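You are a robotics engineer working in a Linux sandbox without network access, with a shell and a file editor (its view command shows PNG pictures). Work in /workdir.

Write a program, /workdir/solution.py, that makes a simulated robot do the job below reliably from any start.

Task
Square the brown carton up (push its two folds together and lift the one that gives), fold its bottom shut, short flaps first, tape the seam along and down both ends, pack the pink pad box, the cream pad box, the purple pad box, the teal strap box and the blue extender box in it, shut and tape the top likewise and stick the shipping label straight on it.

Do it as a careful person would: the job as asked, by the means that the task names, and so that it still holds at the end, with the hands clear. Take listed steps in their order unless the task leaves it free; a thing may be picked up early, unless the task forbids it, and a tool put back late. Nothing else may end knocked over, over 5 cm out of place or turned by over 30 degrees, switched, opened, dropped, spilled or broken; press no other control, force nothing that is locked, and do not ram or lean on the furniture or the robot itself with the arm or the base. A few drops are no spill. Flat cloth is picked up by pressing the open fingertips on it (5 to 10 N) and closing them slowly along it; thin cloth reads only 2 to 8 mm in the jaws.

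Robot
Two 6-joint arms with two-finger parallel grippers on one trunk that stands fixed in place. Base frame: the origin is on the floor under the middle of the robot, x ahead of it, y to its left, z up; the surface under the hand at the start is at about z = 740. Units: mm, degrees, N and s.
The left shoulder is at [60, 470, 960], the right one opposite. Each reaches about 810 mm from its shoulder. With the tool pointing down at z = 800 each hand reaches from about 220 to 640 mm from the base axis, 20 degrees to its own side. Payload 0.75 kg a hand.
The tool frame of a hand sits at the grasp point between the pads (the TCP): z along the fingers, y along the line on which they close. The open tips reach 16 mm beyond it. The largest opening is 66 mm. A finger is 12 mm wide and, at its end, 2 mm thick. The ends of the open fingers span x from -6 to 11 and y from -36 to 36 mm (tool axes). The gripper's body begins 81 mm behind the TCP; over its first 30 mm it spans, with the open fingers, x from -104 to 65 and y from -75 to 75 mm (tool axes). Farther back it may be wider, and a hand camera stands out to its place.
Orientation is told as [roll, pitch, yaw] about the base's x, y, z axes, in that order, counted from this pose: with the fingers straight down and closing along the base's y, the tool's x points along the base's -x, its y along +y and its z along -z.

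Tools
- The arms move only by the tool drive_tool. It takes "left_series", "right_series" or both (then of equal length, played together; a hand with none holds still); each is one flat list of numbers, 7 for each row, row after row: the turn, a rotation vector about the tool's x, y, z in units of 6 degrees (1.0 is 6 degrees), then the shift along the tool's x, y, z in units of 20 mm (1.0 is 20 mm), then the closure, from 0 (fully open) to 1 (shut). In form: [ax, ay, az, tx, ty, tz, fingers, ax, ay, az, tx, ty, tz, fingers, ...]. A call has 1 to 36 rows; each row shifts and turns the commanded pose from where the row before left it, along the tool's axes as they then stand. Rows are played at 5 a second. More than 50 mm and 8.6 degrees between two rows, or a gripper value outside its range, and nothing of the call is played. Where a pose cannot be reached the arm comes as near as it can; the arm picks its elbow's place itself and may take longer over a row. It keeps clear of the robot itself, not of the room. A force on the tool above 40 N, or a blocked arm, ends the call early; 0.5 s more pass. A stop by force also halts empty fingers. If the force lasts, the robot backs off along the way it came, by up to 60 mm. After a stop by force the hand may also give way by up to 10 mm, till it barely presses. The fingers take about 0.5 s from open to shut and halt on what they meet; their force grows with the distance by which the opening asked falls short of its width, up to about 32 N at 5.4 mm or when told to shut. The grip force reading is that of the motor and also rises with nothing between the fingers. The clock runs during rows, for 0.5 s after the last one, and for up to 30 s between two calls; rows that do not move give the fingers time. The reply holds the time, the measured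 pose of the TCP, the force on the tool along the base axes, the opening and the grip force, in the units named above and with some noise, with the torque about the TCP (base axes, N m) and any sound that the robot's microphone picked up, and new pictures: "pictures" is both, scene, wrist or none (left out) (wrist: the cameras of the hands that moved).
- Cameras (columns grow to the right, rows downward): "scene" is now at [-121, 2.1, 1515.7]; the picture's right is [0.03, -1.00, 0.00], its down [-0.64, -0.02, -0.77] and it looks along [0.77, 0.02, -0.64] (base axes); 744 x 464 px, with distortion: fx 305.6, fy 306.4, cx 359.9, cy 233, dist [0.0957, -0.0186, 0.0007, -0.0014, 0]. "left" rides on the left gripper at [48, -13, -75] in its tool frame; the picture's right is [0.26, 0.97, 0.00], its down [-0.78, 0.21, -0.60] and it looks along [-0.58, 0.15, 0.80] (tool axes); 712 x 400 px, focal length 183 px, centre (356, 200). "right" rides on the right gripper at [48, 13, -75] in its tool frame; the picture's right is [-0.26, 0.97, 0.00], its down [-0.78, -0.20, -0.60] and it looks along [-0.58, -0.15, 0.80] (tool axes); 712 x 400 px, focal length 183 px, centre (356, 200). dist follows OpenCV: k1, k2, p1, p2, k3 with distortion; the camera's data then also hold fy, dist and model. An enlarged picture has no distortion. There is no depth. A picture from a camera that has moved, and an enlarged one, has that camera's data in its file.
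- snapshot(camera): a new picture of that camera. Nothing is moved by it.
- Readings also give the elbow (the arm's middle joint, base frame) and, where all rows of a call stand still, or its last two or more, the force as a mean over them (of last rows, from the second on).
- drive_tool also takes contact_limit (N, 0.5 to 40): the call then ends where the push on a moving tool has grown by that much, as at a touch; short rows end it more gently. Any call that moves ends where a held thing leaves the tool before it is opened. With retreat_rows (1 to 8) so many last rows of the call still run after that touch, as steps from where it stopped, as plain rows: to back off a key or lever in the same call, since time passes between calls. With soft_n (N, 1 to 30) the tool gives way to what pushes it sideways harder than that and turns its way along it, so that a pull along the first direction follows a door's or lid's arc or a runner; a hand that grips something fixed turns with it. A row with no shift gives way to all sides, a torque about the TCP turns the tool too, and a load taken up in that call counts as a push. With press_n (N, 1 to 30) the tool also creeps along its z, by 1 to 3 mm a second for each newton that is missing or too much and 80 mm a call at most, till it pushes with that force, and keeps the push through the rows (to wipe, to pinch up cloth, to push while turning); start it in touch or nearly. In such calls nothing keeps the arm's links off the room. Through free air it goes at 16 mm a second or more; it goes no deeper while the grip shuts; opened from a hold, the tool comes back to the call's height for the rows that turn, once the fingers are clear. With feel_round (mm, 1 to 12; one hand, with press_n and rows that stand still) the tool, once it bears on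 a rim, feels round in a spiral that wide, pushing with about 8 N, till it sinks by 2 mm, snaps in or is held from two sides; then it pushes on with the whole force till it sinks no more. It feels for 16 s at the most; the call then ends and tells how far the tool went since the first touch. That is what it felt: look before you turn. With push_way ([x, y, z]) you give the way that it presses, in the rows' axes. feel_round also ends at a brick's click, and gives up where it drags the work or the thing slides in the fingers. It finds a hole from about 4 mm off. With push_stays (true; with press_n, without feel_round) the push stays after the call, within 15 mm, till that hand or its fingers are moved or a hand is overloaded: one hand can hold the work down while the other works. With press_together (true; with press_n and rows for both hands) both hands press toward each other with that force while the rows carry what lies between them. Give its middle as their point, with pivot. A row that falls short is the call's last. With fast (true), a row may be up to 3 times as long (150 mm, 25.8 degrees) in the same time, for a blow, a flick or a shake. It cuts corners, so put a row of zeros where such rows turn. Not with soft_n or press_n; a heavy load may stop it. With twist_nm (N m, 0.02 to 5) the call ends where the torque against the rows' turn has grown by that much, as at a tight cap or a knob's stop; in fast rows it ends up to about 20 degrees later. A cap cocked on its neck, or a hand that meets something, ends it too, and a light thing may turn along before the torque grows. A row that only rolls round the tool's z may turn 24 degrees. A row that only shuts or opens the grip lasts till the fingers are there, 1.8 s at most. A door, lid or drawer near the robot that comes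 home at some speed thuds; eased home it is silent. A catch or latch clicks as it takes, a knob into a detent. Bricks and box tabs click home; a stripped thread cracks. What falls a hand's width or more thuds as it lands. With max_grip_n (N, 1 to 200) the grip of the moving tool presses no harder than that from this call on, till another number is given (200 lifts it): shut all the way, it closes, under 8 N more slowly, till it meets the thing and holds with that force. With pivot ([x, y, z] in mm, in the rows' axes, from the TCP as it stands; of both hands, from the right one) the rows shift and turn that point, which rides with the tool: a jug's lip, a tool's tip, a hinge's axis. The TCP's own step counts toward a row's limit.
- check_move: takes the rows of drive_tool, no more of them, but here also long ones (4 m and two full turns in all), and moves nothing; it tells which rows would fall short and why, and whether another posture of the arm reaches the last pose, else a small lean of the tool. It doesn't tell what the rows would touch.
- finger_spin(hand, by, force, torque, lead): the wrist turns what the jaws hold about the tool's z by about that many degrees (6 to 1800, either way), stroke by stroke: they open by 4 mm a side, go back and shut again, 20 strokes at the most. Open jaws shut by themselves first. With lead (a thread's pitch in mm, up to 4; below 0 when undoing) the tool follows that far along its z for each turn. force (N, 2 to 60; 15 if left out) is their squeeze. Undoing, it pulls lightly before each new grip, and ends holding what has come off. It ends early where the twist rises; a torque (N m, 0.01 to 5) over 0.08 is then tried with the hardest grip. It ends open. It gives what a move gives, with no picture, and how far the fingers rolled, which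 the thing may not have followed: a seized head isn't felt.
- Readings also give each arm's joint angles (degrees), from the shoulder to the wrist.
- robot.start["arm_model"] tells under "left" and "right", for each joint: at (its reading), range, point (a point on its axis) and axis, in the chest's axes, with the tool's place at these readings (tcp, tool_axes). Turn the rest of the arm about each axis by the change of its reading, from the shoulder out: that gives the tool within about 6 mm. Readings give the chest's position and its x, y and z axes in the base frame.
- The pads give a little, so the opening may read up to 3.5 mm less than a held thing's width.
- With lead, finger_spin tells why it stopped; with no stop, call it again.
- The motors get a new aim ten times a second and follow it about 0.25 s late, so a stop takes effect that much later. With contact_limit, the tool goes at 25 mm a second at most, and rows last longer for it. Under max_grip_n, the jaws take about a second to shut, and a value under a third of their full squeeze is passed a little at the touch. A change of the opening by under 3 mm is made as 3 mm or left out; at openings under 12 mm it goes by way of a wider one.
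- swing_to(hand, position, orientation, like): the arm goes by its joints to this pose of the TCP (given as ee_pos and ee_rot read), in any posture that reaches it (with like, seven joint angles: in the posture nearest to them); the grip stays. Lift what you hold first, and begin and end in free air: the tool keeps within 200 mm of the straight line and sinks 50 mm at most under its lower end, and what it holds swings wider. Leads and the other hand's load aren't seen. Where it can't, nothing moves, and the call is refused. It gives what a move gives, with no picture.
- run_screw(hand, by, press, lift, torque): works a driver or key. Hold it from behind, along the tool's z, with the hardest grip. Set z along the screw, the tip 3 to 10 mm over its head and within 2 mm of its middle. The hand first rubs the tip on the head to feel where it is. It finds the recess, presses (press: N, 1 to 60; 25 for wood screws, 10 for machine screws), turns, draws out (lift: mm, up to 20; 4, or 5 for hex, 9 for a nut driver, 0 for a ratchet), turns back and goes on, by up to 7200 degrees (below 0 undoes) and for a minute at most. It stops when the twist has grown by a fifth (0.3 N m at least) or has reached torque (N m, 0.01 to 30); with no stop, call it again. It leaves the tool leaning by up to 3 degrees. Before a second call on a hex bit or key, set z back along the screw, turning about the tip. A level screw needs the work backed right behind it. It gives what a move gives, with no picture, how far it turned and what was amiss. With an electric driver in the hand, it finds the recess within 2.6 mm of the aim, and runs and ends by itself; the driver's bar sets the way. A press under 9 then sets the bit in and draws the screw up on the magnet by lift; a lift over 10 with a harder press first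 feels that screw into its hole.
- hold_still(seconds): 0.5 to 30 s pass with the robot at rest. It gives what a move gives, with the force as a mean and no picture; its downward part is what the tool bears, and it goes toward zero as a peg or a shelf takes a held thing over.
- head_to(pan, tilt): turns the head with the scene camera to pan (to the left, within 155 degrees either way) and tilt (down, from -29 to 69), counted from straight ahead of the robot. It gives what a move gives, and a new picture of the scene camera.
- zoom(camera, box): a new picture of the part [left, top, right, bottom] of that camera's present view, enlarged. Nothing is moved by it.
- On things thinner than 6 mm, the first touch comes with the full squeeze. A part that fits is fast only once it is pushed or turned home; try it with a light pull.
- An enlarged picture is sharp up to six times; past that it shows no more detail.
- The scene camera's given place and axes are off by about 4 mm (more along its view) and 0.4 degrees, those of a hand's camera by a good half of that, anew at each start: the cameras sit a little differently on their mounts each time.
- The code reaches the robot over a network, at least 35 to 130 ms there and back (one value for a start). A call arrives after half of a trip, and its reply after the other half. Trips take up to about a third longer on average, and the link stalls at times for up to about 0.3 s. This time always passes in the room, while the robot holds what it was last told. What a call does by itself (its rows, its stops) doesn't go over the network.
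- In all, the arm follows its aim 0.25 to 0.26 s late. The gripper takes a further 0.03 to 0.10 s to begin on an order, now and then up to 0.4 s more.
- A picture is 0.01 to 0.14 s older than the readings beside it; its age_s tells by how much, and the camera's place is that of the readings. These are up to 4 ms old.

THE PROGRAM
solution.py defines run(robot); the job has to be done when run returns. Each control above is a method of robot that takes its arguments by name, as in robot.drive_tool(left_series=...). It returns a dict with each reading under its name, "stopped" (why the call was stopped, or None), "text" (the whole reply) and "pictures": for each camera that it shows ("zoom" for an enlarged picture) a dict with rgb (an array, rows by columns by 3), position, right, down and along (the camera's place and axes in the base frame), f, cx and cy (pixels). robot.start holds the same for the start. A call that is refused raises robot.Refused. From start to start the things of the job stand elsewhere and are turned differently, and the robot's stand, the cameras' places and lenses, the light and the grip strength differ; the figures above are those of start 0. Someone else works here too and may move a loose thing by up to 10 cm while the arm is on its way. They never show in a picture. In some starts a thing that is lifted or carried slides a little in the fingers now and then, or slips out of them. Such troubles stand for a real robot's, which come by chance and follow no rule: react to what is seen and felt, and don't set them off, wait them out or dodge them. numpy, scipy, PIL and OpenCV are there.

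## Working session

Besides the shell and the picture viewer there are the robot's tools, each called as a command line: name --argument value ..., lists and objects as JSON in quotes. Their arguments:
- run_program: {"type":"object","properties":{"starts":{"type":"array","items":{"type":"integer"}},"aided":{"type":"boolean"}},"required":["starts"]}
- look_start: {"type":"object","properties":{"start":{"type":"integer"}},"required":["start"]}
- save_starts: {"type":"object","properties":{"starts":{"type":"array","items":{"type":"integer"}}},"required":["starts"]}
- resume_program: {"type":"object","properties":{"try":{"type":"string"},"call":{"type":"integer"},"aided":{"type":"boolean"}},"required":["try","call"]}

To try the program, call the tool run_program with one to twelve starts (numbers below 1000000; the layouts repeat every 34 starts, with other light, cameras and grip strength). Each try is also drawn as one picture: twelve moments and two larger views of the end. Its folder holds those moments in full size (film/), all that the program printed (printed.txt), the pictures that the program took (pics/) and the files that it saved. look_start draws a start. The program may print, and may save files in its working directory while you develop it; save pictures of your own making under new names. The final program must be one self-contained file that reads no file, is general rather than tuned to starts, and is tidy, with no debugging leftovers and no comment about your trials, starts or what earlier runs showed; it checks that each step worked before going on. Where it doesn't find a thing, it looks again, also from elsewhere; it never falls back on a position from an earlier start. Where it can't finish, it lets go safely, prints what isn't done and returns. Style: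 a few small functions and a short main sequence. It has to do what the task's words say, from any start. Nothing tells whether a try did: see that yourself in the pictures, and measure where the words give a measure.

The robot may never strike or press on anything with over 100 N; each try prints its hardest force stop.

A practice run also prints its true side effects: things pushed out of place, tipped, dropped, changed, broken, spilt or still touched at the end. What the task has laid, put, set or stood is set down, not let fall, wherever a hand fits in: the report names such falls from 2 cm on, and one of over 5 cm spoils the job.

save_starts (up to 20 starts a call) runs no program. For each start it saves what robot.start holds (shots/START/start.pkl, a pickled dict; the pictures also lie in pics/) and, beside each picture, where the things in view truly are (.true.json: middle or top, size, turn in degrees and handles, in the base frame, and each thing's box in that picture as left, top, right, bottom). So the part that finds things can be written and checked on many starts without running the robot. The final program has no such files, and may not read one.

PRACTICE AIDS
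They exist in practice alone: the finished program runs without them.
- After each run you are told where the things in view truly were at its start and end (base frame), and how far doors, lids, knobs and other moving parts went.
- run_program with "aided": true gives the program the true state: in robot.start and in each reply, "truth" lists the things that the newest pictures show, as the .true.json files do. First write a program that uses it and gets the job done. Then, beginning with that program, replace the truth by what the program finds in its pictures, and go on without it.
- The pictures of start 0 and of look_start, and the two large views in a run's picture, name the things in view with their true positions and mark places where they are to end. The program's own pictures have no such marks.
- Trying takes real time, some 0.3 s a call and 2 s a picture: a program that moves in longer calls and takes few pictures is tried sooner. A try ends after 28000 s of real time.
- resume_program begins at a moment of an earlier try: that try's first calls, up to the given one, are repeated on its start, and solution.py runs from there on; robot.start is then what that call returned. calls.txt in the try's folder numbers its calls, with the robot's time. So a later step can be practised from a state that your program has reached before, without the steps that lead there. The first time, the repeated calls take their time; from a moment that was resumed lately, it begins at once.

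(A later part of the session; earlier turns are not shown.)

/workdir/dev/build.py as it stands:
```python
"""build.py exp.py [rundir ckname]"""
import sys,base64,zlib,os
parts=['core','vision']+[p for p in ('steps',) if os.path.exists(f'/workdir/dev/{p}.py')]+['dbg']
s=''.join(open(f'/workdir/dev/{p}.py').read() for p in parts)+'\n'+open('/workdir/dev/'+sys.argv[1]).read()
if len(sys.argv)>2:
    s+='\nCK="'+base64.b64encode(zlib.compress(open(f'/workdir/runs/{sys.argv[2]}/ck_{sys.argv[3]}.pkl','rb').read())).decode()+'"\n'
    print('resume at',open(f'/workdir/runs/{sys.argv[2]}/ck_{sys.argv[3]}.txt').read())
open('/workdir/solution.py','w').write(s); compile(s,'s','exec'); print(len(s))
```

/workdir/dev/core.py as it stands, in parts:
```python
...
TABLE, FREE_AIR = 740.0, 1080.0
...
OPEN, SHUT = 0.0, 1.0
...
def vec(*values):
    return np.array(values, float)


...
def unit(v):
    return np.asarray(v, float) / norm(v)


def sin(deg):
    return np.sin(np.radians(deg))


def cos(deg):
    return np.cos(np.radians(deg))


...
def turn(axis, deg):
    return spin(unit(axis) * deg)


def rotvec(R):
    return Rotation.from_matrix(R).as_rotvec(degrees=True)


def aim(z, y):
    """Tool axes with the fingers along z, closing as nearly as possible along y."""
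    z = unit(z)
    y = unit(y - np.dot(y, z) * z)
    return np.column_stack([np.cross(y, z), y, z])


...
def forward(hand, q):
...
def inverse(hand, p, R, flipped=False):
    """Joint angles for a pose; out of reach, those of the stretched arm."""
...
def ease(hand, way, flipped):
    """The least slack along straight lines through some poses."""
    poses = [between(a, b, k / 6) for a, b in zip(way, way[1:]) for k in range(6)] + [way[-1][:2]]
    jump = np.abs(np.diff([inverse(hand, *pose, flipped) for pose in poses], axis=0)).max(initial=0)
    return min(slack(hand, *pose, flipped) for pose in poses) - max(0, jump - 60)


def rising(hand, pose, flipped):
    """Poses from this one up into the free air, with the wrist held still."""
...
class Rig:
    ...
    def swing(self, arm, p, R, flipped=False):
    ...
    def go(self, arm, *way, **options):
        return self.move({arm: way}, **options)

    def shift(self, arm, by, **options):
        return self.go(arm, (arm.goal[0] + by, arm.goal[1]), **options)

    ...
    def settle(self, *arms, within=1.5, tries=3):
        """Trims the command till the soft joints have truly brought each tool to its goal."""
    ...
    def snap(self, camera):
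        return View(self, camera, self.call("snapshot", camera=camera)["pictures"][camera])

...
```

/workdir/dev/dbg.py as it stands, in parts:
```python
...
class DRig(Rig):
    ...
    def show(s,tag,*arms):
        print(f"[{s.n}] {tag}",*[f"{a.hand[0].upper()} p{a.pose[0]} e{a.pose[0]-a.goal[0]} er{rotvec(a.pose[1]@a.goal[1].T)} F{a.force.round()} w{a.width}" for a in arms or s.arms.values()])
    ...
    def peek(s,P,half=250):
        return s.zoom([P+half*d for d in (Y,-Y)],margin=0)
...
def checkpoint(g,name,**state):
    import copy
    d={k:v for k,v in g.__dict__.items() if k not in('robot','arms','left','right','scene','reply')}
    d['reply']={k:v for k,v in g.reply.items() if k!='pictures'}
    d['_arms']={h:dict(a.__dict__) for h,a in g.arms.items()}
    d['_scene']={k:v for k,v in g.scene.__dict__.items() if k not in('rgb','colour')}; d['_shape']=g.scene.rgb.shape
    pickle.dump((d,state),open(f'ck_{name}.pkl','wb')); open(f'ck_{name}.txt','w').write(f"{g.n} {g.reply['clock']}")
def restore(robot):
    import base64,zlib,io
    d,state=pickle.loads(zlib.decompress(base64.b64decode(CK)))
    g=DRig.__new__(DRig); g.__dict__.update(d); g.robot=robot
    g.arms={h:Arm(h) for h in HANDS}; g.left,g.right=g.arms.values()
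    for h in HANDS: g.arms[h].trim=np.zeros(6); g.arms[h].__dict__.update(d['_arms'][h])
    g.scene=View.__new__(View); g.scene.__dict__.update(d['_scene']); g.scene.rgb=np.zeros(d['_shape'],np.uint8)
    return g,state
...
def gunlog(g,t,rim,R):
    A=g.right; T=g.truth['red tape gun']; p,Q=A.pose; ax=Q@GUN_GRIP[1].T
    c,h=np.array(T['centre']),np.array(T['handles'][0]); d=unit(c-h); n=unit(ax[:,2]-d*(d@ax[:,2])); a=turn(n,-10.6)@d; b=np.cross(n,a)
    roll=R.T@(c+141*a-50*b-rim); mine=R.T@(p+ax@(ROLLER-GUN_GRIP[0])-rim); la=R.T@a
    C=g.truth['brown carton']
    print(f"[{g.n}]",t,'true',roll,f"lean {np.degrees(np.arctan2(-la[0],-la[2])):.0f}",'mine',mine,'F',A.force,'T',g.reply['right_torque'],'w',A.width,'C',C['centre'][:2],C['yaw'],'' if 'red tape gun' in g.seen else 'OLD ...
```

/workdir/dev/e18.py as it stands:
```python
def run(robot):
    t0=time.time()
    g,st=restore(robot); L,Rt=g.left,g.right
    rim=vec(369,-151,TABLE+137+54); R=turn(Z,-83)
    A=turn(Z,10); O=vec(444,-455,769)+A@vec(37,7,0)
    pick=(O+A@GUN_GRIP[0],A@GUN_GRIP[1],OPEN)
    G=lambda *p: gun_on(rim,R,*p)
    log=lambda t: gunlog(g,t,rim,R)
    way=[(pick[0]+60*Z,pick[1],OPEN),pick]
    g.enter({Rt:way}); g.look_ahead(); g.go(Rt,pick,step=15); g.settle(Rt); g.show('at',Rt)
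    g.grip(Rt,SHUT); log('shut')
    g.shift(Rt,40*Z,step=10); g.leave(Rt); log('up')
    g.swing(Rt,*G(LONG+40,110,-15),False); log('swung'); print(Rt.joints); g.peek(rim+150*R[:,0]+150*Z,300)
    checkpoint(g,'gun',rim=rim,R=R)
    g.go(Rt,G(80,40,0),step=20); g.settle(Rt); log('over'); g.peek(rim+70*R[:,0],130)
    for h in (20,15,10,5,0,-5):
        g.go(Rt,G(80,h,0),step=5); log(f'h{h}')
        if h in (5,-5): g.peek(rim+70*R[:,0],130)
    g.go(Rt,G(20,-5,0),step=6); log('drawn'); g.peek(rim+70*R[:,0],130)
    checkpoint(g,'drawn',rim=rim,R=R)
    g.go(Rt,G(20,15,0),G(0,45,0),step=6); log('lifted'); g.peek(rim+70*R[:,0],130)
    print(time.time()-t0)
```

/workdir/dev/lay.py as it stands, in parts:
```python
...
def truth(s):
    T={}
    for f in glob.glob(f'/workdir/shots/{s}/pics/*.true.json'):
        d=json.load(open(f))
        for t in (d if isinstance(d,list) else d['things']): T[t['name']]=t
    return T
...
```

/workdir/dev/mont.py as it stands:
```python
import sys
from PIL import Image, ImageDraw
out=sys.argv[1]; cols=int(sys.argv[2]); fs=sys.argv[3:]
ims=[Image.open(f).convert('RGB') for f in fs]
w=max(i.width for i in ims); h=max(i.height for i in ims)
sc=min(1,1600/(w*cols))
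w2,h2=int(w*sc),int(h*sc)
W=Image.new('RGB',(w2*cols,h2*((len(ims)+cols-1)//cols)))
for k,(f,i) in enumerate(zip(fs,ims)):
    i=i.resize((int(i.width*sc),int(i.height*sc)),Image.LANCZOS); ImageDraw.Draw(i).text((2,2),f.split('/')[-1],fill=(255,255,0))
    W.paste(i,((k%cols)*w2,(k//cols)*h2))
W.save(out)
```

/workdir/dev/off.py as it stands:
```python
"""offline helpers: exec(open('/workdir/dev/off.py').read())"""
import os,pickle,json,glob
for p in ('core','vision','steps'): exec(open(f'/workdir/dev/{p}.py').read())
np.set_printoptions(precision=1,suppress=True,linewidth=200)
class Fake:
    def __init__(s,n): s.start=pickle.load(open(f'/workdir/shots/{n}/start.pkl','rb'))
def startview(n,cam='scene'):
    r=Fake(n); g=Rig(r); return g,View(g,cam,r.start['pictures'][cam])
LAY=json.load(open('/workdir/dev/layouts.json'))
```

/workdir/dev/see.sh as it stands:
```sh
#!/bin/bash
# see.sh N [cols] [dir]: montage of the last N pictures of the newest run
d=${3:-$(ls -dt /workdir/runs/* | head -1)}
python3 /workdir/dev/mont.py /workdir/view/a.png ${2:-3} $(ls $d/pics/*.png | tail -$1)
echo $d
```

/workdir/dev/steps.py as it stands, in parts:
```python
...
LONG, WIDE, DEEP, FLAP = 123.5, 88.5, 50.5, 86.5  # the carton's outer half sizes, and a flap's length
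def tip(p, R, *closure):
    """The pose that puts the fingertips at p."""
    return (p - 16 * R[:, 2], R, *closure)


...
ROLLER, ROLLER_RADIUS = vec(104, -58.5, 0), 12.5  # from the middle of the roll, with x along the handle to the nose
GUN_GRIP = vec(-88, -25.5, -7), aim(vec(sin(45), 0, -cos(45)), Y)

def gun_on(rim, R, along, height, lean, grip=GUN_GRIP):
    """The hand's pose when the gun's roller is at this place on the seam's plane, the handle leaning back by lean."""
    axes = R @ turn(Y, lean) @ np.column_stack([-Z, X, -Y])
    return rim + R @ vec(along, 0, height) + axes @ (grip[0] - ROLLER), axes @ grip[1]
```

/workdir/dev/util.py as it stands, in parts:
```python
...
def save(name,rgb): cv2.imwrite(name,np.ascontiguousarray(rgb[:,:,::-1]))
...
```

View /workdir/view/a.png

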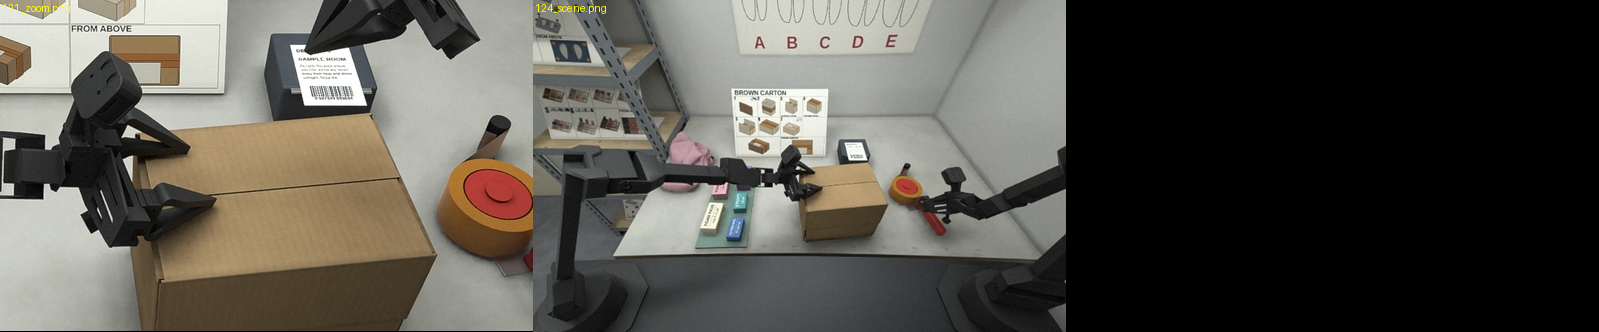

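```bash
cd /workdir && sed -i 's/GUN_GRIP = vec(-88, -25.5, -7), aim(vec(sin(45), 0, -cos(45)), Y)/GUN_GRIP = vec(-104, -25.5, -6), aim(vec(sin(35), 0, -cos(35)), Y)/' dev/steps.py && cat > /tmp/t.py <<'E'
exec(open('/workdir/dev/off.py').read())
for W,yaw in (((369,-151),-83),((400,-150),-75),((400,-90),-80),((400,-220),-75)):
  for z in (931,850):
    rim=vec(*W,z); R=turn(Z,yaw)
    print('  ',W,z,*[inverse('right',*gun_on(rim,R,*p),False)[3:].round().astype(int) for p in ((LONG+40,110,-25),(LONG+40,-40,-15),(LONG+15,-40,-25),(LONG+15,-40,-35),(LONG,12,-25),(60,12,0),(0,12,10))])
A=turn(Z,10); O=vec(444,-455,769)+A@vec(37,7,0)
pick=(O+A@GUN_GRIP[0],A@GUN_GRIP[1])
up=rising('right',pick,True)[-1]; q0=inverse('right',*up,True); print(q0,up[0])
rim=vec(369,-151,TABLE+137+54); R=turn(Z,-83)
q1=inverse('right',*gun_on(rim,R,LONG+40,110,-25),False); print(q1)
for k in np.linspace(0,1,7):
    p,Q=forward('right',q0+(q1-q0)*k); ax=Q@GUN_GRIP[1].T; print(p,p+ax@(ROLLER-GUN_GRIP[0]))
E
python3 /tmp/t.py
```

```text
   (369, -151) 931 [ -53   79 -146] [ -55   53 -122] [ -61   66 -119] [ -65   74 -120] [ -58   72 -127] [ -45   55 -120] [ -43   48 -112]
   (369, -151) 850 [ -56   70 -133] [ -68   45 -102] [ -69   59 -102] [ -70   68 -106] [ -63   64 -113] [ -55   44 -104] [-56  38 -94]
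   (400, -150) 931 [ -45   67 -157] [ -48   39 -137] [ -60   52 -128] [ -67   61 -126] [ -55   59 -137] [ -33   43 -139] [ -28   38 -133]
   (400, -150) 850 [ -51   56 -144] [ -69   30 -112] [ -73   46 -108] [ -76   56 -109] [ -64   51 -120] [ -46   31 -122] [ -44   25 -115]
   (400, -90) 931 [ -51   78 -149] [ -55   51 -123] [ -60   64 -122] [ -64   72 -125] [ -57   70 -131] [ -44   53 -122] [ -42   47 -114]
   (400, -90) 850 [ -55   68 -135] [ -68   44 -104] [ -68   57 -107] [ -69   66 -112] [ -63   63 -117] [ -54   43 -107] [-55  37 -97]
   (400, -220) 931 [ -38   60 -166] [ -35   31 -156] [ -58   44 -134] [ -68   54 -128] [ -52   52 -143] [ -19   38 -156] [ -13   34 -153]
   (400, -220) 850 [ -45   49 -153] [ -63   19 -125] [ -76   37 -110] [ -81   50 -108] [ -64   44 -125] [ -30   24 -143] [ -22   19 -142]
[-11.8 -71.2 171.9 -26.3 -25.6   7.9] [ 284.8 -477.9 1100.2]
[  56.8  -10.9   85.2  -52.8   79.1 -145.9]
[ 284.8 -477.9 1100.2] [ 359.5 -454.4 1295.8]
[ 323.8 -457.3 1126.8] [ 429.1 -342.4 1268.6]
[ 358.3 -430.7 1152.2] [ 465.1 -255.  1198. ]
[ 386.1 -397.1 1177.4] [ 470.  -215.  1112.5]
[ 403.6 -355.6 1202. ] [ 454.1 -224.4 1045. ]
[ 405.8 -307.2 1224.8] [ 426.2 -265.8 1019.2]
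[ 387.8 -255.  1243.5] [ 388.9 -313.3 1041. ]
```

```bash
cd /workdir && python3 - <<'E'
s=open('dev/e18.py').read()
s=s.replace("    g.swing(Rt,*G(LONG+40,110,-15),False); log('swung')","""    q0=inverse('right',*Rt.goal,True); q1=inverse('right',*G(LONG+60,90,-25),False)
    for k in (0.33,0.67,1):
        q=q0+(q1-q0)*k
        try: g.swing(Rt,*forward('right',q),q[4]<0)
        except robot.Refused as e: print(k,e)
        print(q,Rt.joints)
    log('swung')""")
open('dev/e18.py','w').write(s)
E
python3 dev/build.py e18.py 035_start6 held
```

```text
resume at 89 167.5
37755
```

resume_program --try "035_start6" --call 89 --aided true

```text
start 6: the program ran to its end; ended at 205 s after 30 calls; force stops 0; side effects: order carton back bottom is still touched; order carton front bottom is still touched; order gun is still touched; picture: runs/038_start6/film.png
truly, at the start (base frame, mm): brown carton middle [420.0, -65.0, 742.0], turned -90.0 degrees; pink pad box middle [493.0, 284.0, 767.0], turned 3.0 degrees; brown carton inside top [375.0, -65.0, 828.0], turned -90.0 degrees; cream pad box middle [348.0, 282.0, 767.0], turned -2.0 degrees; purple pad box middle [538.0, 198.0, 767.0], turned 1.0 degrees; teal strap box middle [415.0, 197.0, 764.0], turned 4.0 degrees; blue extender box middle [303.0, 196.0, 764.0], turned -3.0 degrees; shipping label middle [654.0, -275.0, 815.0], turned -90.0 degrees; goods board middle [423.0, 240.0, 744.0], turned -89.0 degrees; brown carton left bottom flap middle [330.0, -30.0, 749.0], turned to 0.0 degrees (shut 90.0, open 0.0); brown carton front bottom flap middle [326.0, -65.0, 742.0], turned to 0.0 degrees (shut 90.0, open 0.0); brown carton left wall middle [420.0, -30.0, 749.0], turned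 to 2.0 degrees (shut 90.0, open 0.0); brown carton back bottom flap middle [326.0, -235.0, 752.0], turned to 0.0 degrees (shut 90.0, open 0.0); brown carton back wall middle [420.0, -235.0, 752.0], turned to 178.0 degrees (shut 90.0, open 0.0); brown carton left top flap middle [510.0, -30.0, 749.0], turned to 0.0 degrees (shut 90.0, open 0.0); brown carton front top flap middle [514.0, -65.0, 742.0], turned to 0.0 degrees (shut 90.0, open 0.0)
truly, at the end (base frame, mm): brown carton middle [281.0, -161.0, 876.0], turned -83.0 degrees; pink pad box middle [493.0, 284.0, 767.0], turned 3.0 degrees; brown carton inside top [368.0, -150.0, 921.0], turned -83.0 degrees; cream pad box middle [348.0, 282.0, 767.0], turned -2.0 degrees; purple pad box middle [538.0, 198.0, 767.0], turned 1.0 degrees; teal strap box middle [415.0, 197.0, 764.0], turned 4.0 degrees; blue extender box middle [303.0, 196.0, 764.0], turned -3.0 degrees; shipping label middle [654.0, -275.0, 815.0], turned -90.0 degrees; brown carton left bottom flap middle [358.0, -74.0, 923.0], turned to 89.8 degrees (shut 90.0, open 0.0); brown carton left wall middle [353.0, -31.0, 876.0], turned to 88.6 degrees (shut 90.0, open 0.0); brown carton back bottom flap middle [411.0, -149.0, 927.0], turned to 90.0 degrees (shut 90.0, open 0.0); red tape gun middle [390.0, -196.0, 1113.0], turned 5.0 degrees; brown carton front bottom flap middle [324.0, -156.0, 927.0], turned to 90.0 degrees (shut 90.0, open 0.0); brown carton back wall middle [454.0, -144.0, 876.0], turned to 91.4 degrees (shut 90.0, open 0.0); brown carton right bottom flap middle [378.0, -230.0, 923.0], turned to 89.8 degrees (shut 90.0, open 0.0); brown carton left top flap middle [353.0, -31.0, 786.0], turned to -0.0 degrees (shut 90.0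, open 0.0)
truly, parts that move: brown carton left bottom flap turns from 90 (shut) to 0 (open) degrees: 0 at the start, 0 to 90 on the way, 89.8 at the end; brown carton front bottom flap turns from 90 (shut) to 0 (open) degrees: 0 at the start, 0 to 90.2 on the way, 90 at the end; brown carton left wall turns from 90 (shut) to 0 (open) degrees: 2 at the start, 2 to 88.6 on the way, 88.6 at the end; brown carton back bottom flap turns from 90 (shut) to 0 (open) degrees: 0 at the start, 0 to 90.3 on the way, 90 at the end; brown carton back wall turns from 90 (shut) to 0 (open) degrees: 178 at the start, 91.4 to 178 on the way, 91.4 at the end; brown carton left top flap turns from 90 (shut) to 0 (open) degrees: 0 at the start, 0 to 0 on the way, -0 at the end; brown carton front top flap turns from 90 (shut) to 0 (open) degrees: 0 at the start, 0 to 2 on the way, 2 at the end; brown carton right bottom flap turns from 90 (shut) to 0 (open) degrees: 89.7 at the start, 89.7 to 90 on the way, 89.8 at the end
[96] at R p[ 380.8 -484.3  763.3] e[-0.4  0.6  0.3] er[ 0.1 -0.1 -0.2] F[  8.  -1. -10.] w66.0
[97] shut true [ 357.   176.6 -162.3] lean 88 mine [ 357.2  179.8 -161. ] F [ 1.5 -0.1 -7. ] T [-0.02, -0.45, -0.15] w 21.6 C [279.0, -161.0] -83.0 
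[99] up true [318.5  41.2 302. ] lean 171 mine [306.6  -2.5 337.3] F [11.2 -1.6 -2.1] T [-0.25, 0.1, 0.05] w 21.6 C [279.0, -161.0] -83.0 
[ 10.2 -50.6 142.9 -45.2  13.4 -31.4] [ 11.6 -49.4 143.1 -50.7  15.7 -29.5]
[ 32.5 -32.3 117.4 -48.9  44.5 -88.7] [ 32.5 -31.3 117.6 -48.8  45.5 -91. ]
[  54.1  -14.6   92.7  -52.5   74.7 -144.3] [  54.1  -13.7   92.6  -51.8   75.7 -145.9]
[102] swung true [177.2  52.3  85.6] lean -25 mine [178.1  -2.9  84.6] F [ -5.4  -8.7 -12.9] T [0.5, 0.12, 0.2] w 21.6 C [279.0, -161.0] -83.0 
[  54.1  -13.7   92.6  -51.8   75.7 -145.9]
[106] over true [77.6 56.4 41.5] lean -0 mine [79.5  0.2 39.9] F [  3.   -0.5 -10.5] T [0.33, 0.03, 0.2] w 21.6 C [279.0, -161.0] -83.0 
[108] h20 true [78.7 54.7 20.8] lean -1 mine [79.3  0.1 20.7] F [7.  8.8 2.4] T [0.0, 0.38, -0.17] w 21.6 C [279.0, -161.0] -83.0 
[109] h15 true [79.  54.8 16.8] lean -1 mine [79.  -0.1 15.8] F [6.7 9.7 2.8] T [0.0, 0.34, -0.18] w 21.6 C [279.0, -161.0] -83.0 
[110] h10 true [79.  54.9 13.8] lean -1 mine [78.6  1.3 12.9] F [4.6 9.5 2.5] T [0.03, 0.36, -0.15] w 21.6 C [279.0, -161.0] -83.0 
[111] h5 true [77.1 56.6 14.4] lean 0 mine [78.6  2.2 12.1] F [4.5 8.3 5.6] T [0.12, 0.28, -0.19] w 21.6 C [280.0, -161.0] -83.0 
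[113] h0 true [75.6 58.9 14.4] lean 1 mine [78.4  4.4 11.9] F [4.3 7.3 7.8] T [0.21, 0.16, -0.14] w 21.6 C [280.0, -161.0] -83.0 
[114] h-5 true [78.4 60.4 13.2] lean 0 mine [77.7  6.6 11.2] F [ 3.2  6.1 10.1] T [0.2, 0.1, -0.14] w 21.6 C [282.0, -161.0] -83.0 
[116] drawn true [19.3 64.  14.4] lean 0 mine [20.7  9.6 11.5] F [-2.6 -8.9  1. ] T [0.36, -0.39, 0.19] w 21.6 C [282.0, -161.0] -83.0 
[118] lifted true [-2.4 54.8 46.5] lean -0 mine [-0.1  0.1 45.6] F [ -4.3 -10.1 -11.9] T [0.15, -0.11, 0.17] w 21.6 C [281.0, -161.0] -83.0 
58.23042941093445
```

```bash
cd /workdir && dev/see.sh 6 3
```

```text
/workdir/runs/038_start6
```

View /workdir/view/a.png

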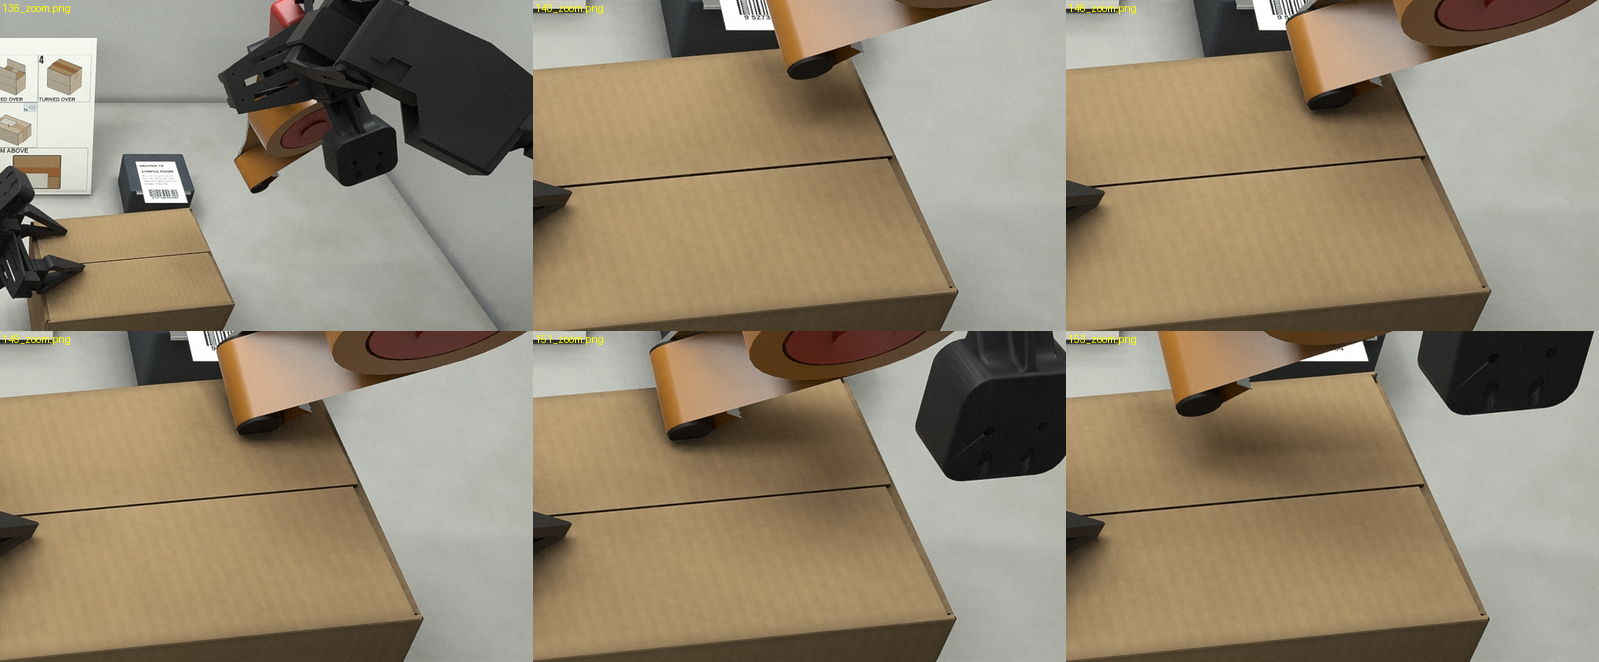

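```bash
cd /workdir
cat >> dev/dbg.py <<'E'
def true_grip(g):
    A=g.right; T=g.truth['red tape gun']; p,Q=A.pose; ax=Q@GUN_GRIP[1].T
    c,h=np.array(T['centre']),np.array(T['handles'][0]); d=unit(c-h); b=ax[:,1]; n=unit(np.cross(d,b)); a=turn(n,-10.6)@d; b=np.cross(n,a)
    F=np.column_stack([a,b,n]); O=c+37*a+8.5*b
    return F.T@(p-O),F.T@Q
E
cat > dev/e19.py <<'E'
def run(robot):
    g,st=restore(robot); L,Rt=g.left,g.right; rim=st['rim']; R=st['R']
    grip=true_grip(g); print(grip[0],rotvec(GUN_GRIP[1].T@grip[1]))
    G=lambda *p: gun_on(rim,R,*p,grip)
    log=lambda t: gunlog(g,t,rim,R)
    g.go(Rt,G(80,40,0),step=20); g.settle(Rt); log('over'); g.snap('right'); g.snap('left')
    for h in (15,10,5,0,-5):
        g.go(Rt,G(80,h,0),step=5); log(f'h{h}')
        if h in (-5,): g.peek(rim+70*R[:,0],130)
    g.go(Rt,G(20,-5,0),step=6); log('drawn'); g.peek(rim+70*R[:,0],130)
    checkpoint(g,'drawn',rim=rim,R=R,grip=grip)
    g.go(Rt,G(20,15,0),G(0,45,0),step=6); log('lifted'); g.peek(rim+70*R[:,0],130)
    g.go(Rt,G(0,45,20),step=6); log('tilt'); g.peek(rim+70*R[:,0],130)
E
python3 dev/build.py e19.py 038_start6 gun
```

```text
resume at 103 189.6
37430
```

resume_program --try "038_start6" --call 103 --aided true

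```text
start 6: the program ran to its end; ended at 207 s after 17 calls; force stops 0; side effects: order carton back bottom is still touched; order carton front bottom is still touched; order gun is still touched; picture: runs/039_start6/film.png
truly, at the start (base frame, mm): brown carton middle [420.0, -65.0, 742.0], turned -90.0 degrees; pink pad box middle [493.0, 284.0, 767.0], turned 3.0 degrees; brown carton inside top [375.0, -65.0, 828.0], turned -90.0 degrees; cream pad box middle [348.0, 282.0, 767.0], turned -2.0 degrees; purple pad box middle [538.0, 198.0, 767.0], turned 1.0 degrees; teal strap box middle [415.0, 197.0, 764.0], turned 4.0 degrees; blue extender box middle [303.0, 196.0, 764.0], turned -3.0 degrees; shipping label middle [654.0, -275.0, 815.0], turned -90.0 degrees; goods board middle [423.0, 240.0, 744.0], turned -89.0 degrees; brown carton left bottom flap middle [330.0, -30.0, 749.0], turned to 0.0 degrees (shut 90.0, open 0.0); brown carton front bottom flap middle [326.0, -65.0, 742.0], turned to 0.0 degrees (shut 90.0, open 0.0); brown carton left wall middle [420.0, -30.0, 749.0], turned to 2.0 degrees (shut 90.0, open 0.0); brown carton back bottom flap middle [326.0, -235.0, 752.0], turned to 0.0 degrees (shut 90.0, open 0.0); brown carton back wall middle [420.0, -235.0, 752.0], turned to 178.0 degrees (shut 90.0, open 0.0); brown carton left top flap middle [510.0, -30.0, 749.0], turned to 0.0 degrees (shut 90.0, open 0.0); brown carton front top flap middle [514.0, -65.0, 742.0], turned to 0.0 degrees (shut 90.0, open 0.0)
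truly, at the end (base frame, mm): brown carton middle [281.0, -161.0, 876.0], turned -83.0 degrees; pink pad box middle [493.0, 284.0, 767.0], turned 3.0 degrees; brown carton inside top [367.0, -150.0, 921.0], turned -83.0 degrees; cream pad box middle [348.0, 282.0, 767.0], turned -2.0 degrees; purple pad box middle [538.0, 198.0, 767.0], turned 1.0 degrees; teal strap box middle [415.0, 197.0, 764.0], turned 4.0 degrees; blue extender box middle [303.0, 196.0, 764.0], turned -3.0 degrees; shipping label middle [654.0, -275.0, 815.0], turned -90.0 degrees; brown carton left bottom flap middle [357.0, -74.0, 923.0], turned to 90.0 degrees (shut 90.0, open 0.0); brown carton left wall middle [353.0, -31.0, 876.0], turned to 88.6 degrees (shut 90.0, open 0.0); brown carton back bottom flap middle [411.0, -149.0, 927.0], turned to 90.3 degrees (shut 90.0, open 0.0); red tape gun middle [379.0, -246.0, 1087.0], turned 104.0 degrees; brown carton front bottom flap middle [324.0, -156.0, 927.0], turned to 90.3 degrees (shut 90.0, open 0.0); brown carton back wall middle [454.0, -144.0, 876.0], turned to 91.4 degrees (shut 90.0, open 0.0); brown carton right bottom flap middle [377.0, -230.0, 923.0], turned to 90.0 degrees (shut 90.0, open 0.0); brown carton left top flap middle [353.0, -31.0, 786.0], turned to -0.0 degrees (shut 90.0, open 0.0)
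truly, parts that move: brown carton left bottom flap turns from 90 (shut) to 0 (open) degrees: 0 at the start, 0 to 90 on the way, 90 at the end; brown carton front bottom flap turns from 90 (shut) to 0 (open) degrees: 0 at the start, 0 to 90.3 on the way, 90.3 at the end; brown carton left wall turns from 90 (shut) to 0 (open) degrees: 2 at the start, 2 to 88.6 on the way, 88.6 at the end; brown carton back bottom flap turns from 90 (shut) to 0 (open) degrees: 0 at the start, 0 to 90.3 on the way, 90.3 at the end; brown carton back wall turns from 90 (shut) to 0 (open) degrees: 178 at the start, 91.4 to 178 on the way, 91.4 at the end; brown carton left top flap turns from 90 (shut) to 0 (open) degrees: 0 at the start, 0 to 0 on the way, -0 at the end; brown carton front top flap turns from 90 (shut) to 0 (open) degrees: 0 at the start, 0 to 2 on the way, 2 at the end; brown carton right bottom flap turns from 90 (shut) to 0 (open) degrees: 89.7 at the start, 89.7 to 90 on the way, 90 at the end
[-105.9  -21.7  -11.5] [  0.9 -18.    0.9]
[106] over true [78.3 -4.4 37.7] lean 1 mine [ 79.  -57.8  54.7] F [ 2.4  1.7 -8.3] T [0.21, 0.01, 0.02] w 21.6 C [279.0, -161.0] -83.0 
[109] h15 true [77.9 -6.6 11.8] lean 1 mine [ 78.8 -58.9  28.8] F [9.7 8.6 3.9] T [-0.04, 0.24, -0.05] w 21.6 C [279.0, -161.0] -83.0 
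[110] h10 true [76.3 -5.9 10.3] lean 1 mine [ 78.8 -59.1  27.4] F [8.7 9.4 5. ] T [0.0, 0.33, -0.02] w 21.6 C [279.0, -161.0] -83.0 
  ! 111 ['heard: rip']
[111] h5 true [77.6 -3.6 10.2] lean 1 mine [ 78.  -56.9  26.6] F [5.7 6.9 9.6] T [0.11, 0.59, -0.03] w 21.6 C [280.0, -161.0] -83.0 
[112] h0 true [77.  -4.2  9.8] lean 2 mine [ 78.1 -55.9  25.8] F [ 4.8  5.  11.9] T [0.19, 0.65, 0.01] w 21.6 C [281.0, -161.0] -83.0 
[113] h-5 true [76.7 -2.6 10.4] lean 3 mine [ 80.  -52.6  24.2] F [ 6.5  5.9 13.6] T [0.19, 0.34, -0.08] w 21.6 C [281.0, -161.0] -83.0 
  ! 115 ['heard: rip, rip']
[115] drawn true [13.6 -3.3 10.1] lean 3 mine [ 19.2 -50.4  24. ] F [-3.1 -8.9  1.4] T [0.52, -0.03, 0.17] w 21.6 C [281.0, -161.0] -83.0 
[117] lifted true [ -5.3 -13.4  43.9] lean 2 mine [ -0.6 -60.5  60.2] F [ -6.8 -10.6 -14.2] T [0.38, -0.11, 0.11] w 21.6 C [281.0, -161.0] -83.0 
[119] tilt true [ -2.2 -11.2  43.1] lean 21 mine [  7.4 -58.2  57.2] F [9.7 7.7 3.5] T [-0.3, 0.18, -0.03] w 21.6 C [281.0, -161.0] -83.0
```

```bash
cd /workdir && dev/see.sh 6 3
```

```text
/workdir/runs/039_start6
```

View /workdir/view/a.png

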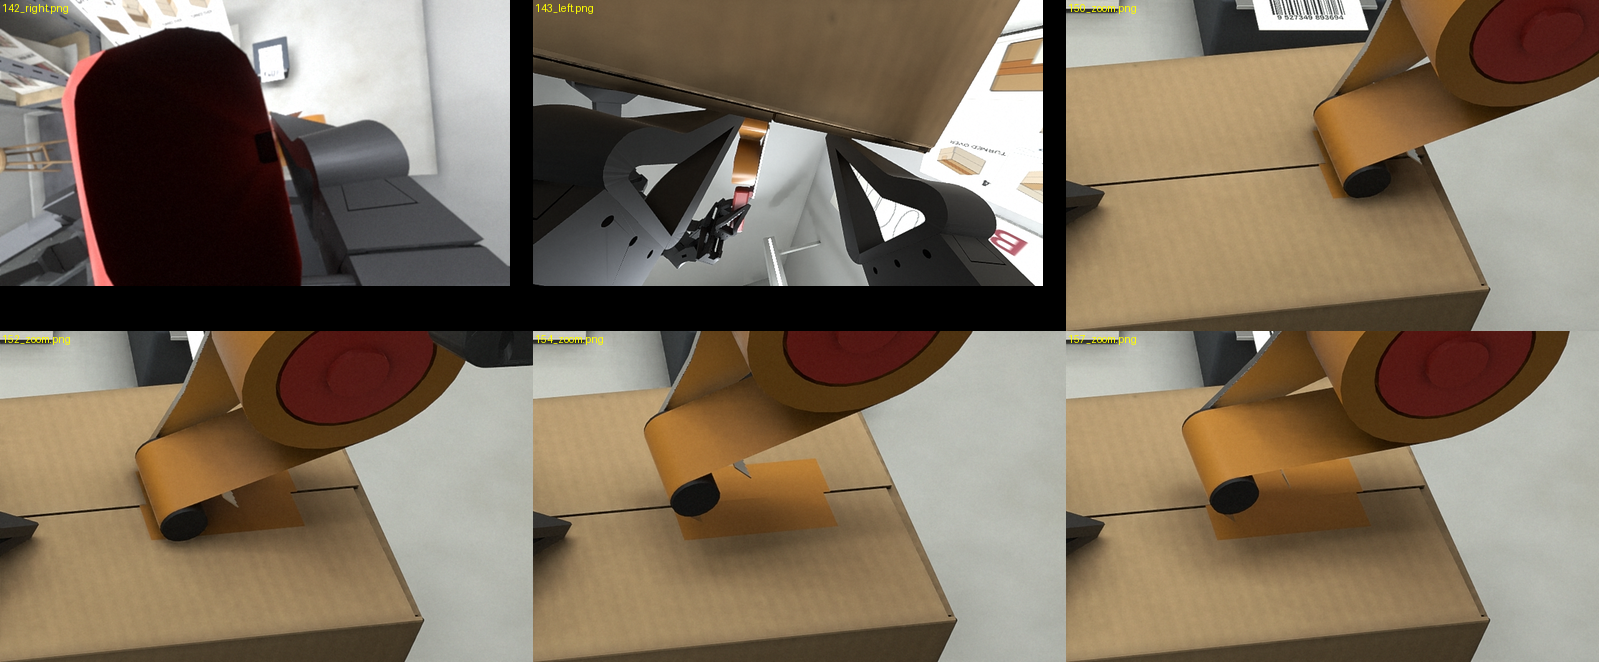

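```bash
cd /workdir && python3 - <<'E'
from PIL import Image
ims=[Image.open(f'runs/039_start6/pics/{n}_zoom.png').crop((130,60,530,330)).resize((800,540),Image.LANCZOS) for n in (154,157)]
W=Image.new('RGB',(1600,540)); [W.paste(i,(800*k,0)) for k,i in enumerate(ims)]; W.save('view/a.png')
E
```

```text
(no output)
```

View /workdir/view/a.png

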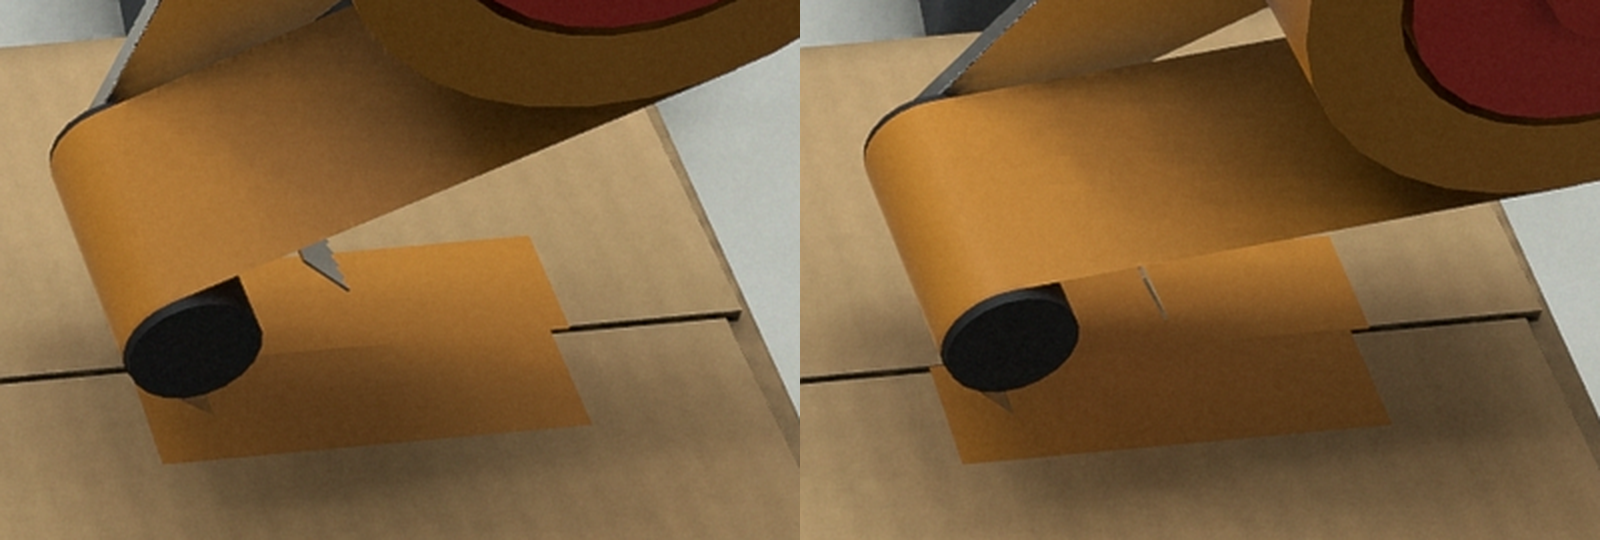

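```bash
cd /workdir
cat >> dev/steps.py <<'E'


def beside_seam(rim, R, press):
    """The left hand's open fingertips on the near flap, clear of the tape gun's way."""
    axes = R @ turn(Z, 55)
    return tip(rim + R @ vec(-62, -58, 8 - press), axes @ aim(vec(cos(24), 0, -sin(24)), Y), OPEN)
E
cat > dev/e20.py <<'E'
def run(robot):
    g,st=restore(robot); L,Rt=g.left,g.right; rim=st['rim']; R=st['R']
    grip=true_grip(g); grip=(grip[0]+vec(0,-1.5,-6),grip[1])
    G=lambda *p: gun_on(rim,R,*p,grip)
    log=lambda t: gunlog(g,t,rim,R)
    g.shift(L,-10*Z)
    g.go(Rt,G(LONG+45,30,-20),G(LONG+30,-40,-20),step=20); g.settle(Rt); log('over')
    for d in (5,-2,-9,-15):
        g.go(Rt,G(LONG+d,-40,-20),step=5); log(f'd{d}')
    for h in (-30,-20,-10):
        g.go(Rt,G(LONG-15,h,-20),step=5); log(f'h{h}')
    g.go(Rt,G(LONG-5,0,-20),G(LONG+5,18,-15),G(LONG-15,18,-10),step=5); log('corner')
    g.go(Rt,G(LONG-15,0,-10),step=5); log('top')
    g.go(Rt,G(10,0,0),step=8); log('mid'); g.peek(rim,200)
    checkpoint(g,'mid',rim=rim,R=R,grip=grip)
    S=lambda p: beside_seam(rim,R,p)
    print(ease('left',[L.goal,S(-25),S(20)],L.flipped),L.joints,inverse('left',*S(0)[:2],L.flipped))
    g.shift(L,45*Z); g.go(L,S(-25),S(22),step=12); g.show('side',L); g.peek(rim,300)
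    checkpoint(g,'side',rim=rim,R=R,grip=grip)
    g.go(Rt,G(-LONG+10,0,0),step=8); log('end'); g.peek(rim,300)
    checkpoint(g,'end',rim=rim,R=R,grip=grip)
E
python3 dev/build.py e20.py 038_start6 gun
```

```text
resume at 103 189.6
38074
```

resume_program --try "038_start6" --call 103 --aided true

```text
start 6: the program ran to its end; ended at 216 s after 20 calls; force stops 0; side effects: order carton front bottom is still touched; order gun is still touched; picture: runs/040_start6/film.png
truly, at the start (base frame, mm): brown carton middle [420.0, -65.0, 742.0], turned -90.0 degrees; pink pad box middle [493.0, 284.0, 767.0], turned 3.0 degrees; brown carton inside top [375.0, -65.0, 828.0], turned -90.0 degrees; cream pad box middle [348.0, 282.0, 767.0], turned -2.0 degrees; purple pad box middle [538.0, 198.0, 767.0], turned 1.0 degrees; teal strap box middle [415.0, 197.0, 764.0], turned 4.0 degrees; blue extender box middle [303.0, 196.0, 764.0], turned -3.0 degrees; shipping label middle [654.0, -275.0, 815.0], turned -90.0 degrees; goods board middle [423.0, 240.0, 744.0], turned -89.0 degrees; brown carton left bottom flap middle [330.0, -30.0, 749.0], turned to 0.0 degrees (shut 90.0, open 0.0); brown carton front bottom flap middle [326.0, -65.0, 742.0], turned to 0.0 degrees (shut 90.0, open 0.0); brown carton left wall middle [420.0, -30.0, 749.0], turned to 2.0 degrees (shut 90.0, open 0.0); brown carton back bottom flap middle [326.0, -235.0, 752.0], turned to 0.0 degrees (shut 90.0, open 0.0); brown carton back wall middle [420.0, -235.0, 752.0], turned to 178.0 degrees (shut 90.0, open 0.0); brown carton left top flap middle [510.0, -30.0, 749.0], turned to 0.0 degrees (shut 90.0, open 0.0); brown carton front top flap middle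 [514.0, -65.0, 742.0], turned to 0.0 degrees (shut 90.0, open 0.0)
truly, at the end (base frame, mm): brown carton middle [230.0, 45.0, 885.0], turned -91.0 degrees; pink pad box middle [493.0, 284.0, 767.0], turned 3.0 degrees; cream pad box middle [348.0, 283.0, 767.0], turned -2.0 degrees; purple pad box middle [538.0, 198.0, 767.0], turned 1.0 degrees; teal strap box middle [415.0, 197.0, 764.0], turned 4.0 degrees; blue extender box middle [303.0, 196.0, 764.0], turned -3.0 degrees; shipping label middle [654.0, -275.0, 815.0], turned -90.0 degrees; brown carton right bottom flap middle [314.0, -29.0, 937.0], turned to 89.7 degrees (shut 90.0, open 0.0); brown carton right wall middle [315.0, -75.0, 893.0], turned to 91.9 degrees (shut 90.0, open 0.0); red tape gun middle [371.0, -111.0, 1074.0], turned -108.0 degrees; brown carton back bottom flap middle [360.0, 52.0, 935.0], turned to 89.6 degrees (shut 90.0, open 0.0); brown carton front bottom flap middle [273.0, 48.0, 936.0], turned to 88.5 degrees (shut 90.0, open 0.0); brown carton back wall middle [403.0, 48.0, 885.0], turned to 88.1 degrees (shut 90.0, open 0.0); brown carton right top flap middle [315.0, -82.0, 804.0], turned to 0.0 degrees (shut 90.0, open 0.0); brown carton left bottom flap middle [319.0, 128.0, 926.0], turned to 89.7 degrees (shut 90.0, open 0.0); brown carton front top flap middle [231.0, 38.0, 791.0], turned to 1.0 degrees (shut 90.0, open 0.0)
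truly, parts that move: brown carton left bottom flap turns from 90 (shut) to 0 (open) degrees: 0 at the start, 0 to 89.9 on the way, 89.7 at the end; brown carton front bottom flap turns from 90 (shut) to 0 (open) degrees: 0 at the start, 0 to 90.2 on the way, 88.5 at the end; brown carton left wall turns from 90 (shut) to 0 (open) degrees: 2 at the start, 2 to 91.9 on the way, 91.9 at the end; brown carton back bottom flap turns from 90 (shut) to 0 (open) degrees: 0 at the start, 0 to 90.2 on the way, 89.6 at the end; brown carton back wall turns from 90 (shut) to 0 (open) degrees: 178 at the start, 88.1 to 178 on the way, 88.1 at the end; brown carton left top flap turns from 90 (shut) to 0 (open) degrees: 0 at the start, 0 to 0 on the way, -0 at the end; brown carton front top flap turns from 90 (shut) to 0 (open) degrees: 0 at the start, 0 to 1 on the way, 1 at the end; brown carton right bottom flap turns from 90 (shut) to 0 (open) degrees: 89.7 at the start, 89.7 to 89.9 on the way, 89.7 at the end
[107] over true [150.8   0.3 -42.5] lean -19 mine [147.  -52.4 -27.4] F [ 9.3 11.   0.5] T [0.18, 0.11, -0.04] w 21.6 C [279.0, -161.0] -83.0 
[108] d5 true [138.9  -1.2 -39.5] lean -20 mine [134.4 -52.9 -24. ] F [ -7.  -14.9  -9.7] T [-0.27, -0.04, 0.09] w 21.6 C [280.0, -161.0] -83.0 
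[109] d-2 true [138.4   3.3 -37.4] lean -22 mine [132.4 -49.6 -22.9] F [ -6.3 -16.5  -9.1] T [-0.54, -0.19, 0.07] w 21.6 C [282.0, -160.0] -82.0 
[110] d-9 true [130.5   3.2 -37.5] lean -21 mine [125.1 -49.  -22.4] F [ -4.4 -15.7  -8.6] T [-0.49, -0.36, 0.17] w 21.6 C [281.0, -153.0] -82.0 
[111] d-15 true [123.1   3.3 -37.5] lean -21 mine [119.5 -49.2 -22.3] F [ -5.2 -16.1  -9. ] T [-0.54, -0.24, 0.13] w 21.6 C [280.0, -148.0] -82.0 
[112] h-30 true [122.1  -1.  -29.4] lean -21 mine [118.  -52.  -13.9] F [ -6.3 -15.1 -10.9] T [-0.68, -0.36, 0.01] w 21.6 C [279.0, -147.0] -82.0 
  ! 113 ['heard: rip']
[113] h-20 true [121.4   1.4 -20.4] lean -21 mine [116.9 -51.2  -5. ] F [ -5.9 -16.5 -11.3] T [-0.54, -0.35, 0.13] w 21.6 C [279.0, -147.0] -82.0 
[114] h-10 true [121.4   1.2 -10.4] lean -21 mine [117.  -51.2   5.2] F [ -7.  -15.2 -11.7] T [-0.62, -0.32, 0.12] w 21.6 C [279.0, -147.0] -82.0 
[115] corner true [109.4  -1.4  16.6] lean -10 mine [107.7 -53.2  33.1] F [7.9 9.3 3.6] T [-0.13, 0.08, -0.15] w 21.6 C [279.0, -147.0] -82.0 
[116] top true [114.8   1.5   2.6] lean -10 mine [114.1 -49.7  18.8] F [8.2 6.9 6.3] T [-0.35, 0.29, -0.14] w 21.6 C [279.0, -147.0] -82.0 
  ! 117 ['heard: rip']
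[117] mid true [93.1  7.2  5. ] lean -16 mine [ 51.3 -37.6  19.2] F [ -3.5 -17.6  -4.4] T [-2.4, -0.43, 0.11] w 25.3 C [277.0, -126.0] -83.0 
-253.40685428263956 [ -55.9   31.7   94.5 -124.4   24.1  139.8] [ -81.6   34.1   85.4   83.3   47.8 -108.9]
  ! 120 ['left hand out of reach, approached as far as the arm can: row 3 (row 3: joint 6 at its end (1 is at the shoulder); short by 10.0 mm and 6.0 degrees)']
[120] side L p[355.8 -77.3 965. ] e[0. 0. 0.] er[0. 0. 0.] F[  8. -16.  -5.] w65.5
[122] end true [-62.5  -7.2  -4. ] lean -10 mine [-91.2 -46.3  14.2] F [ -6.2 -23.5 -13.1] T [-0.98, -0.12, 0.24] w 22.8 C [230.0, 45.0] -91.0
```

```bash
cd /workdir && dev/see.sh 3 3; cat runs/040*/ck_*.txt
```

```text
/workdir/runs/040_start6
123 215.4118 209.1121 211.5
```

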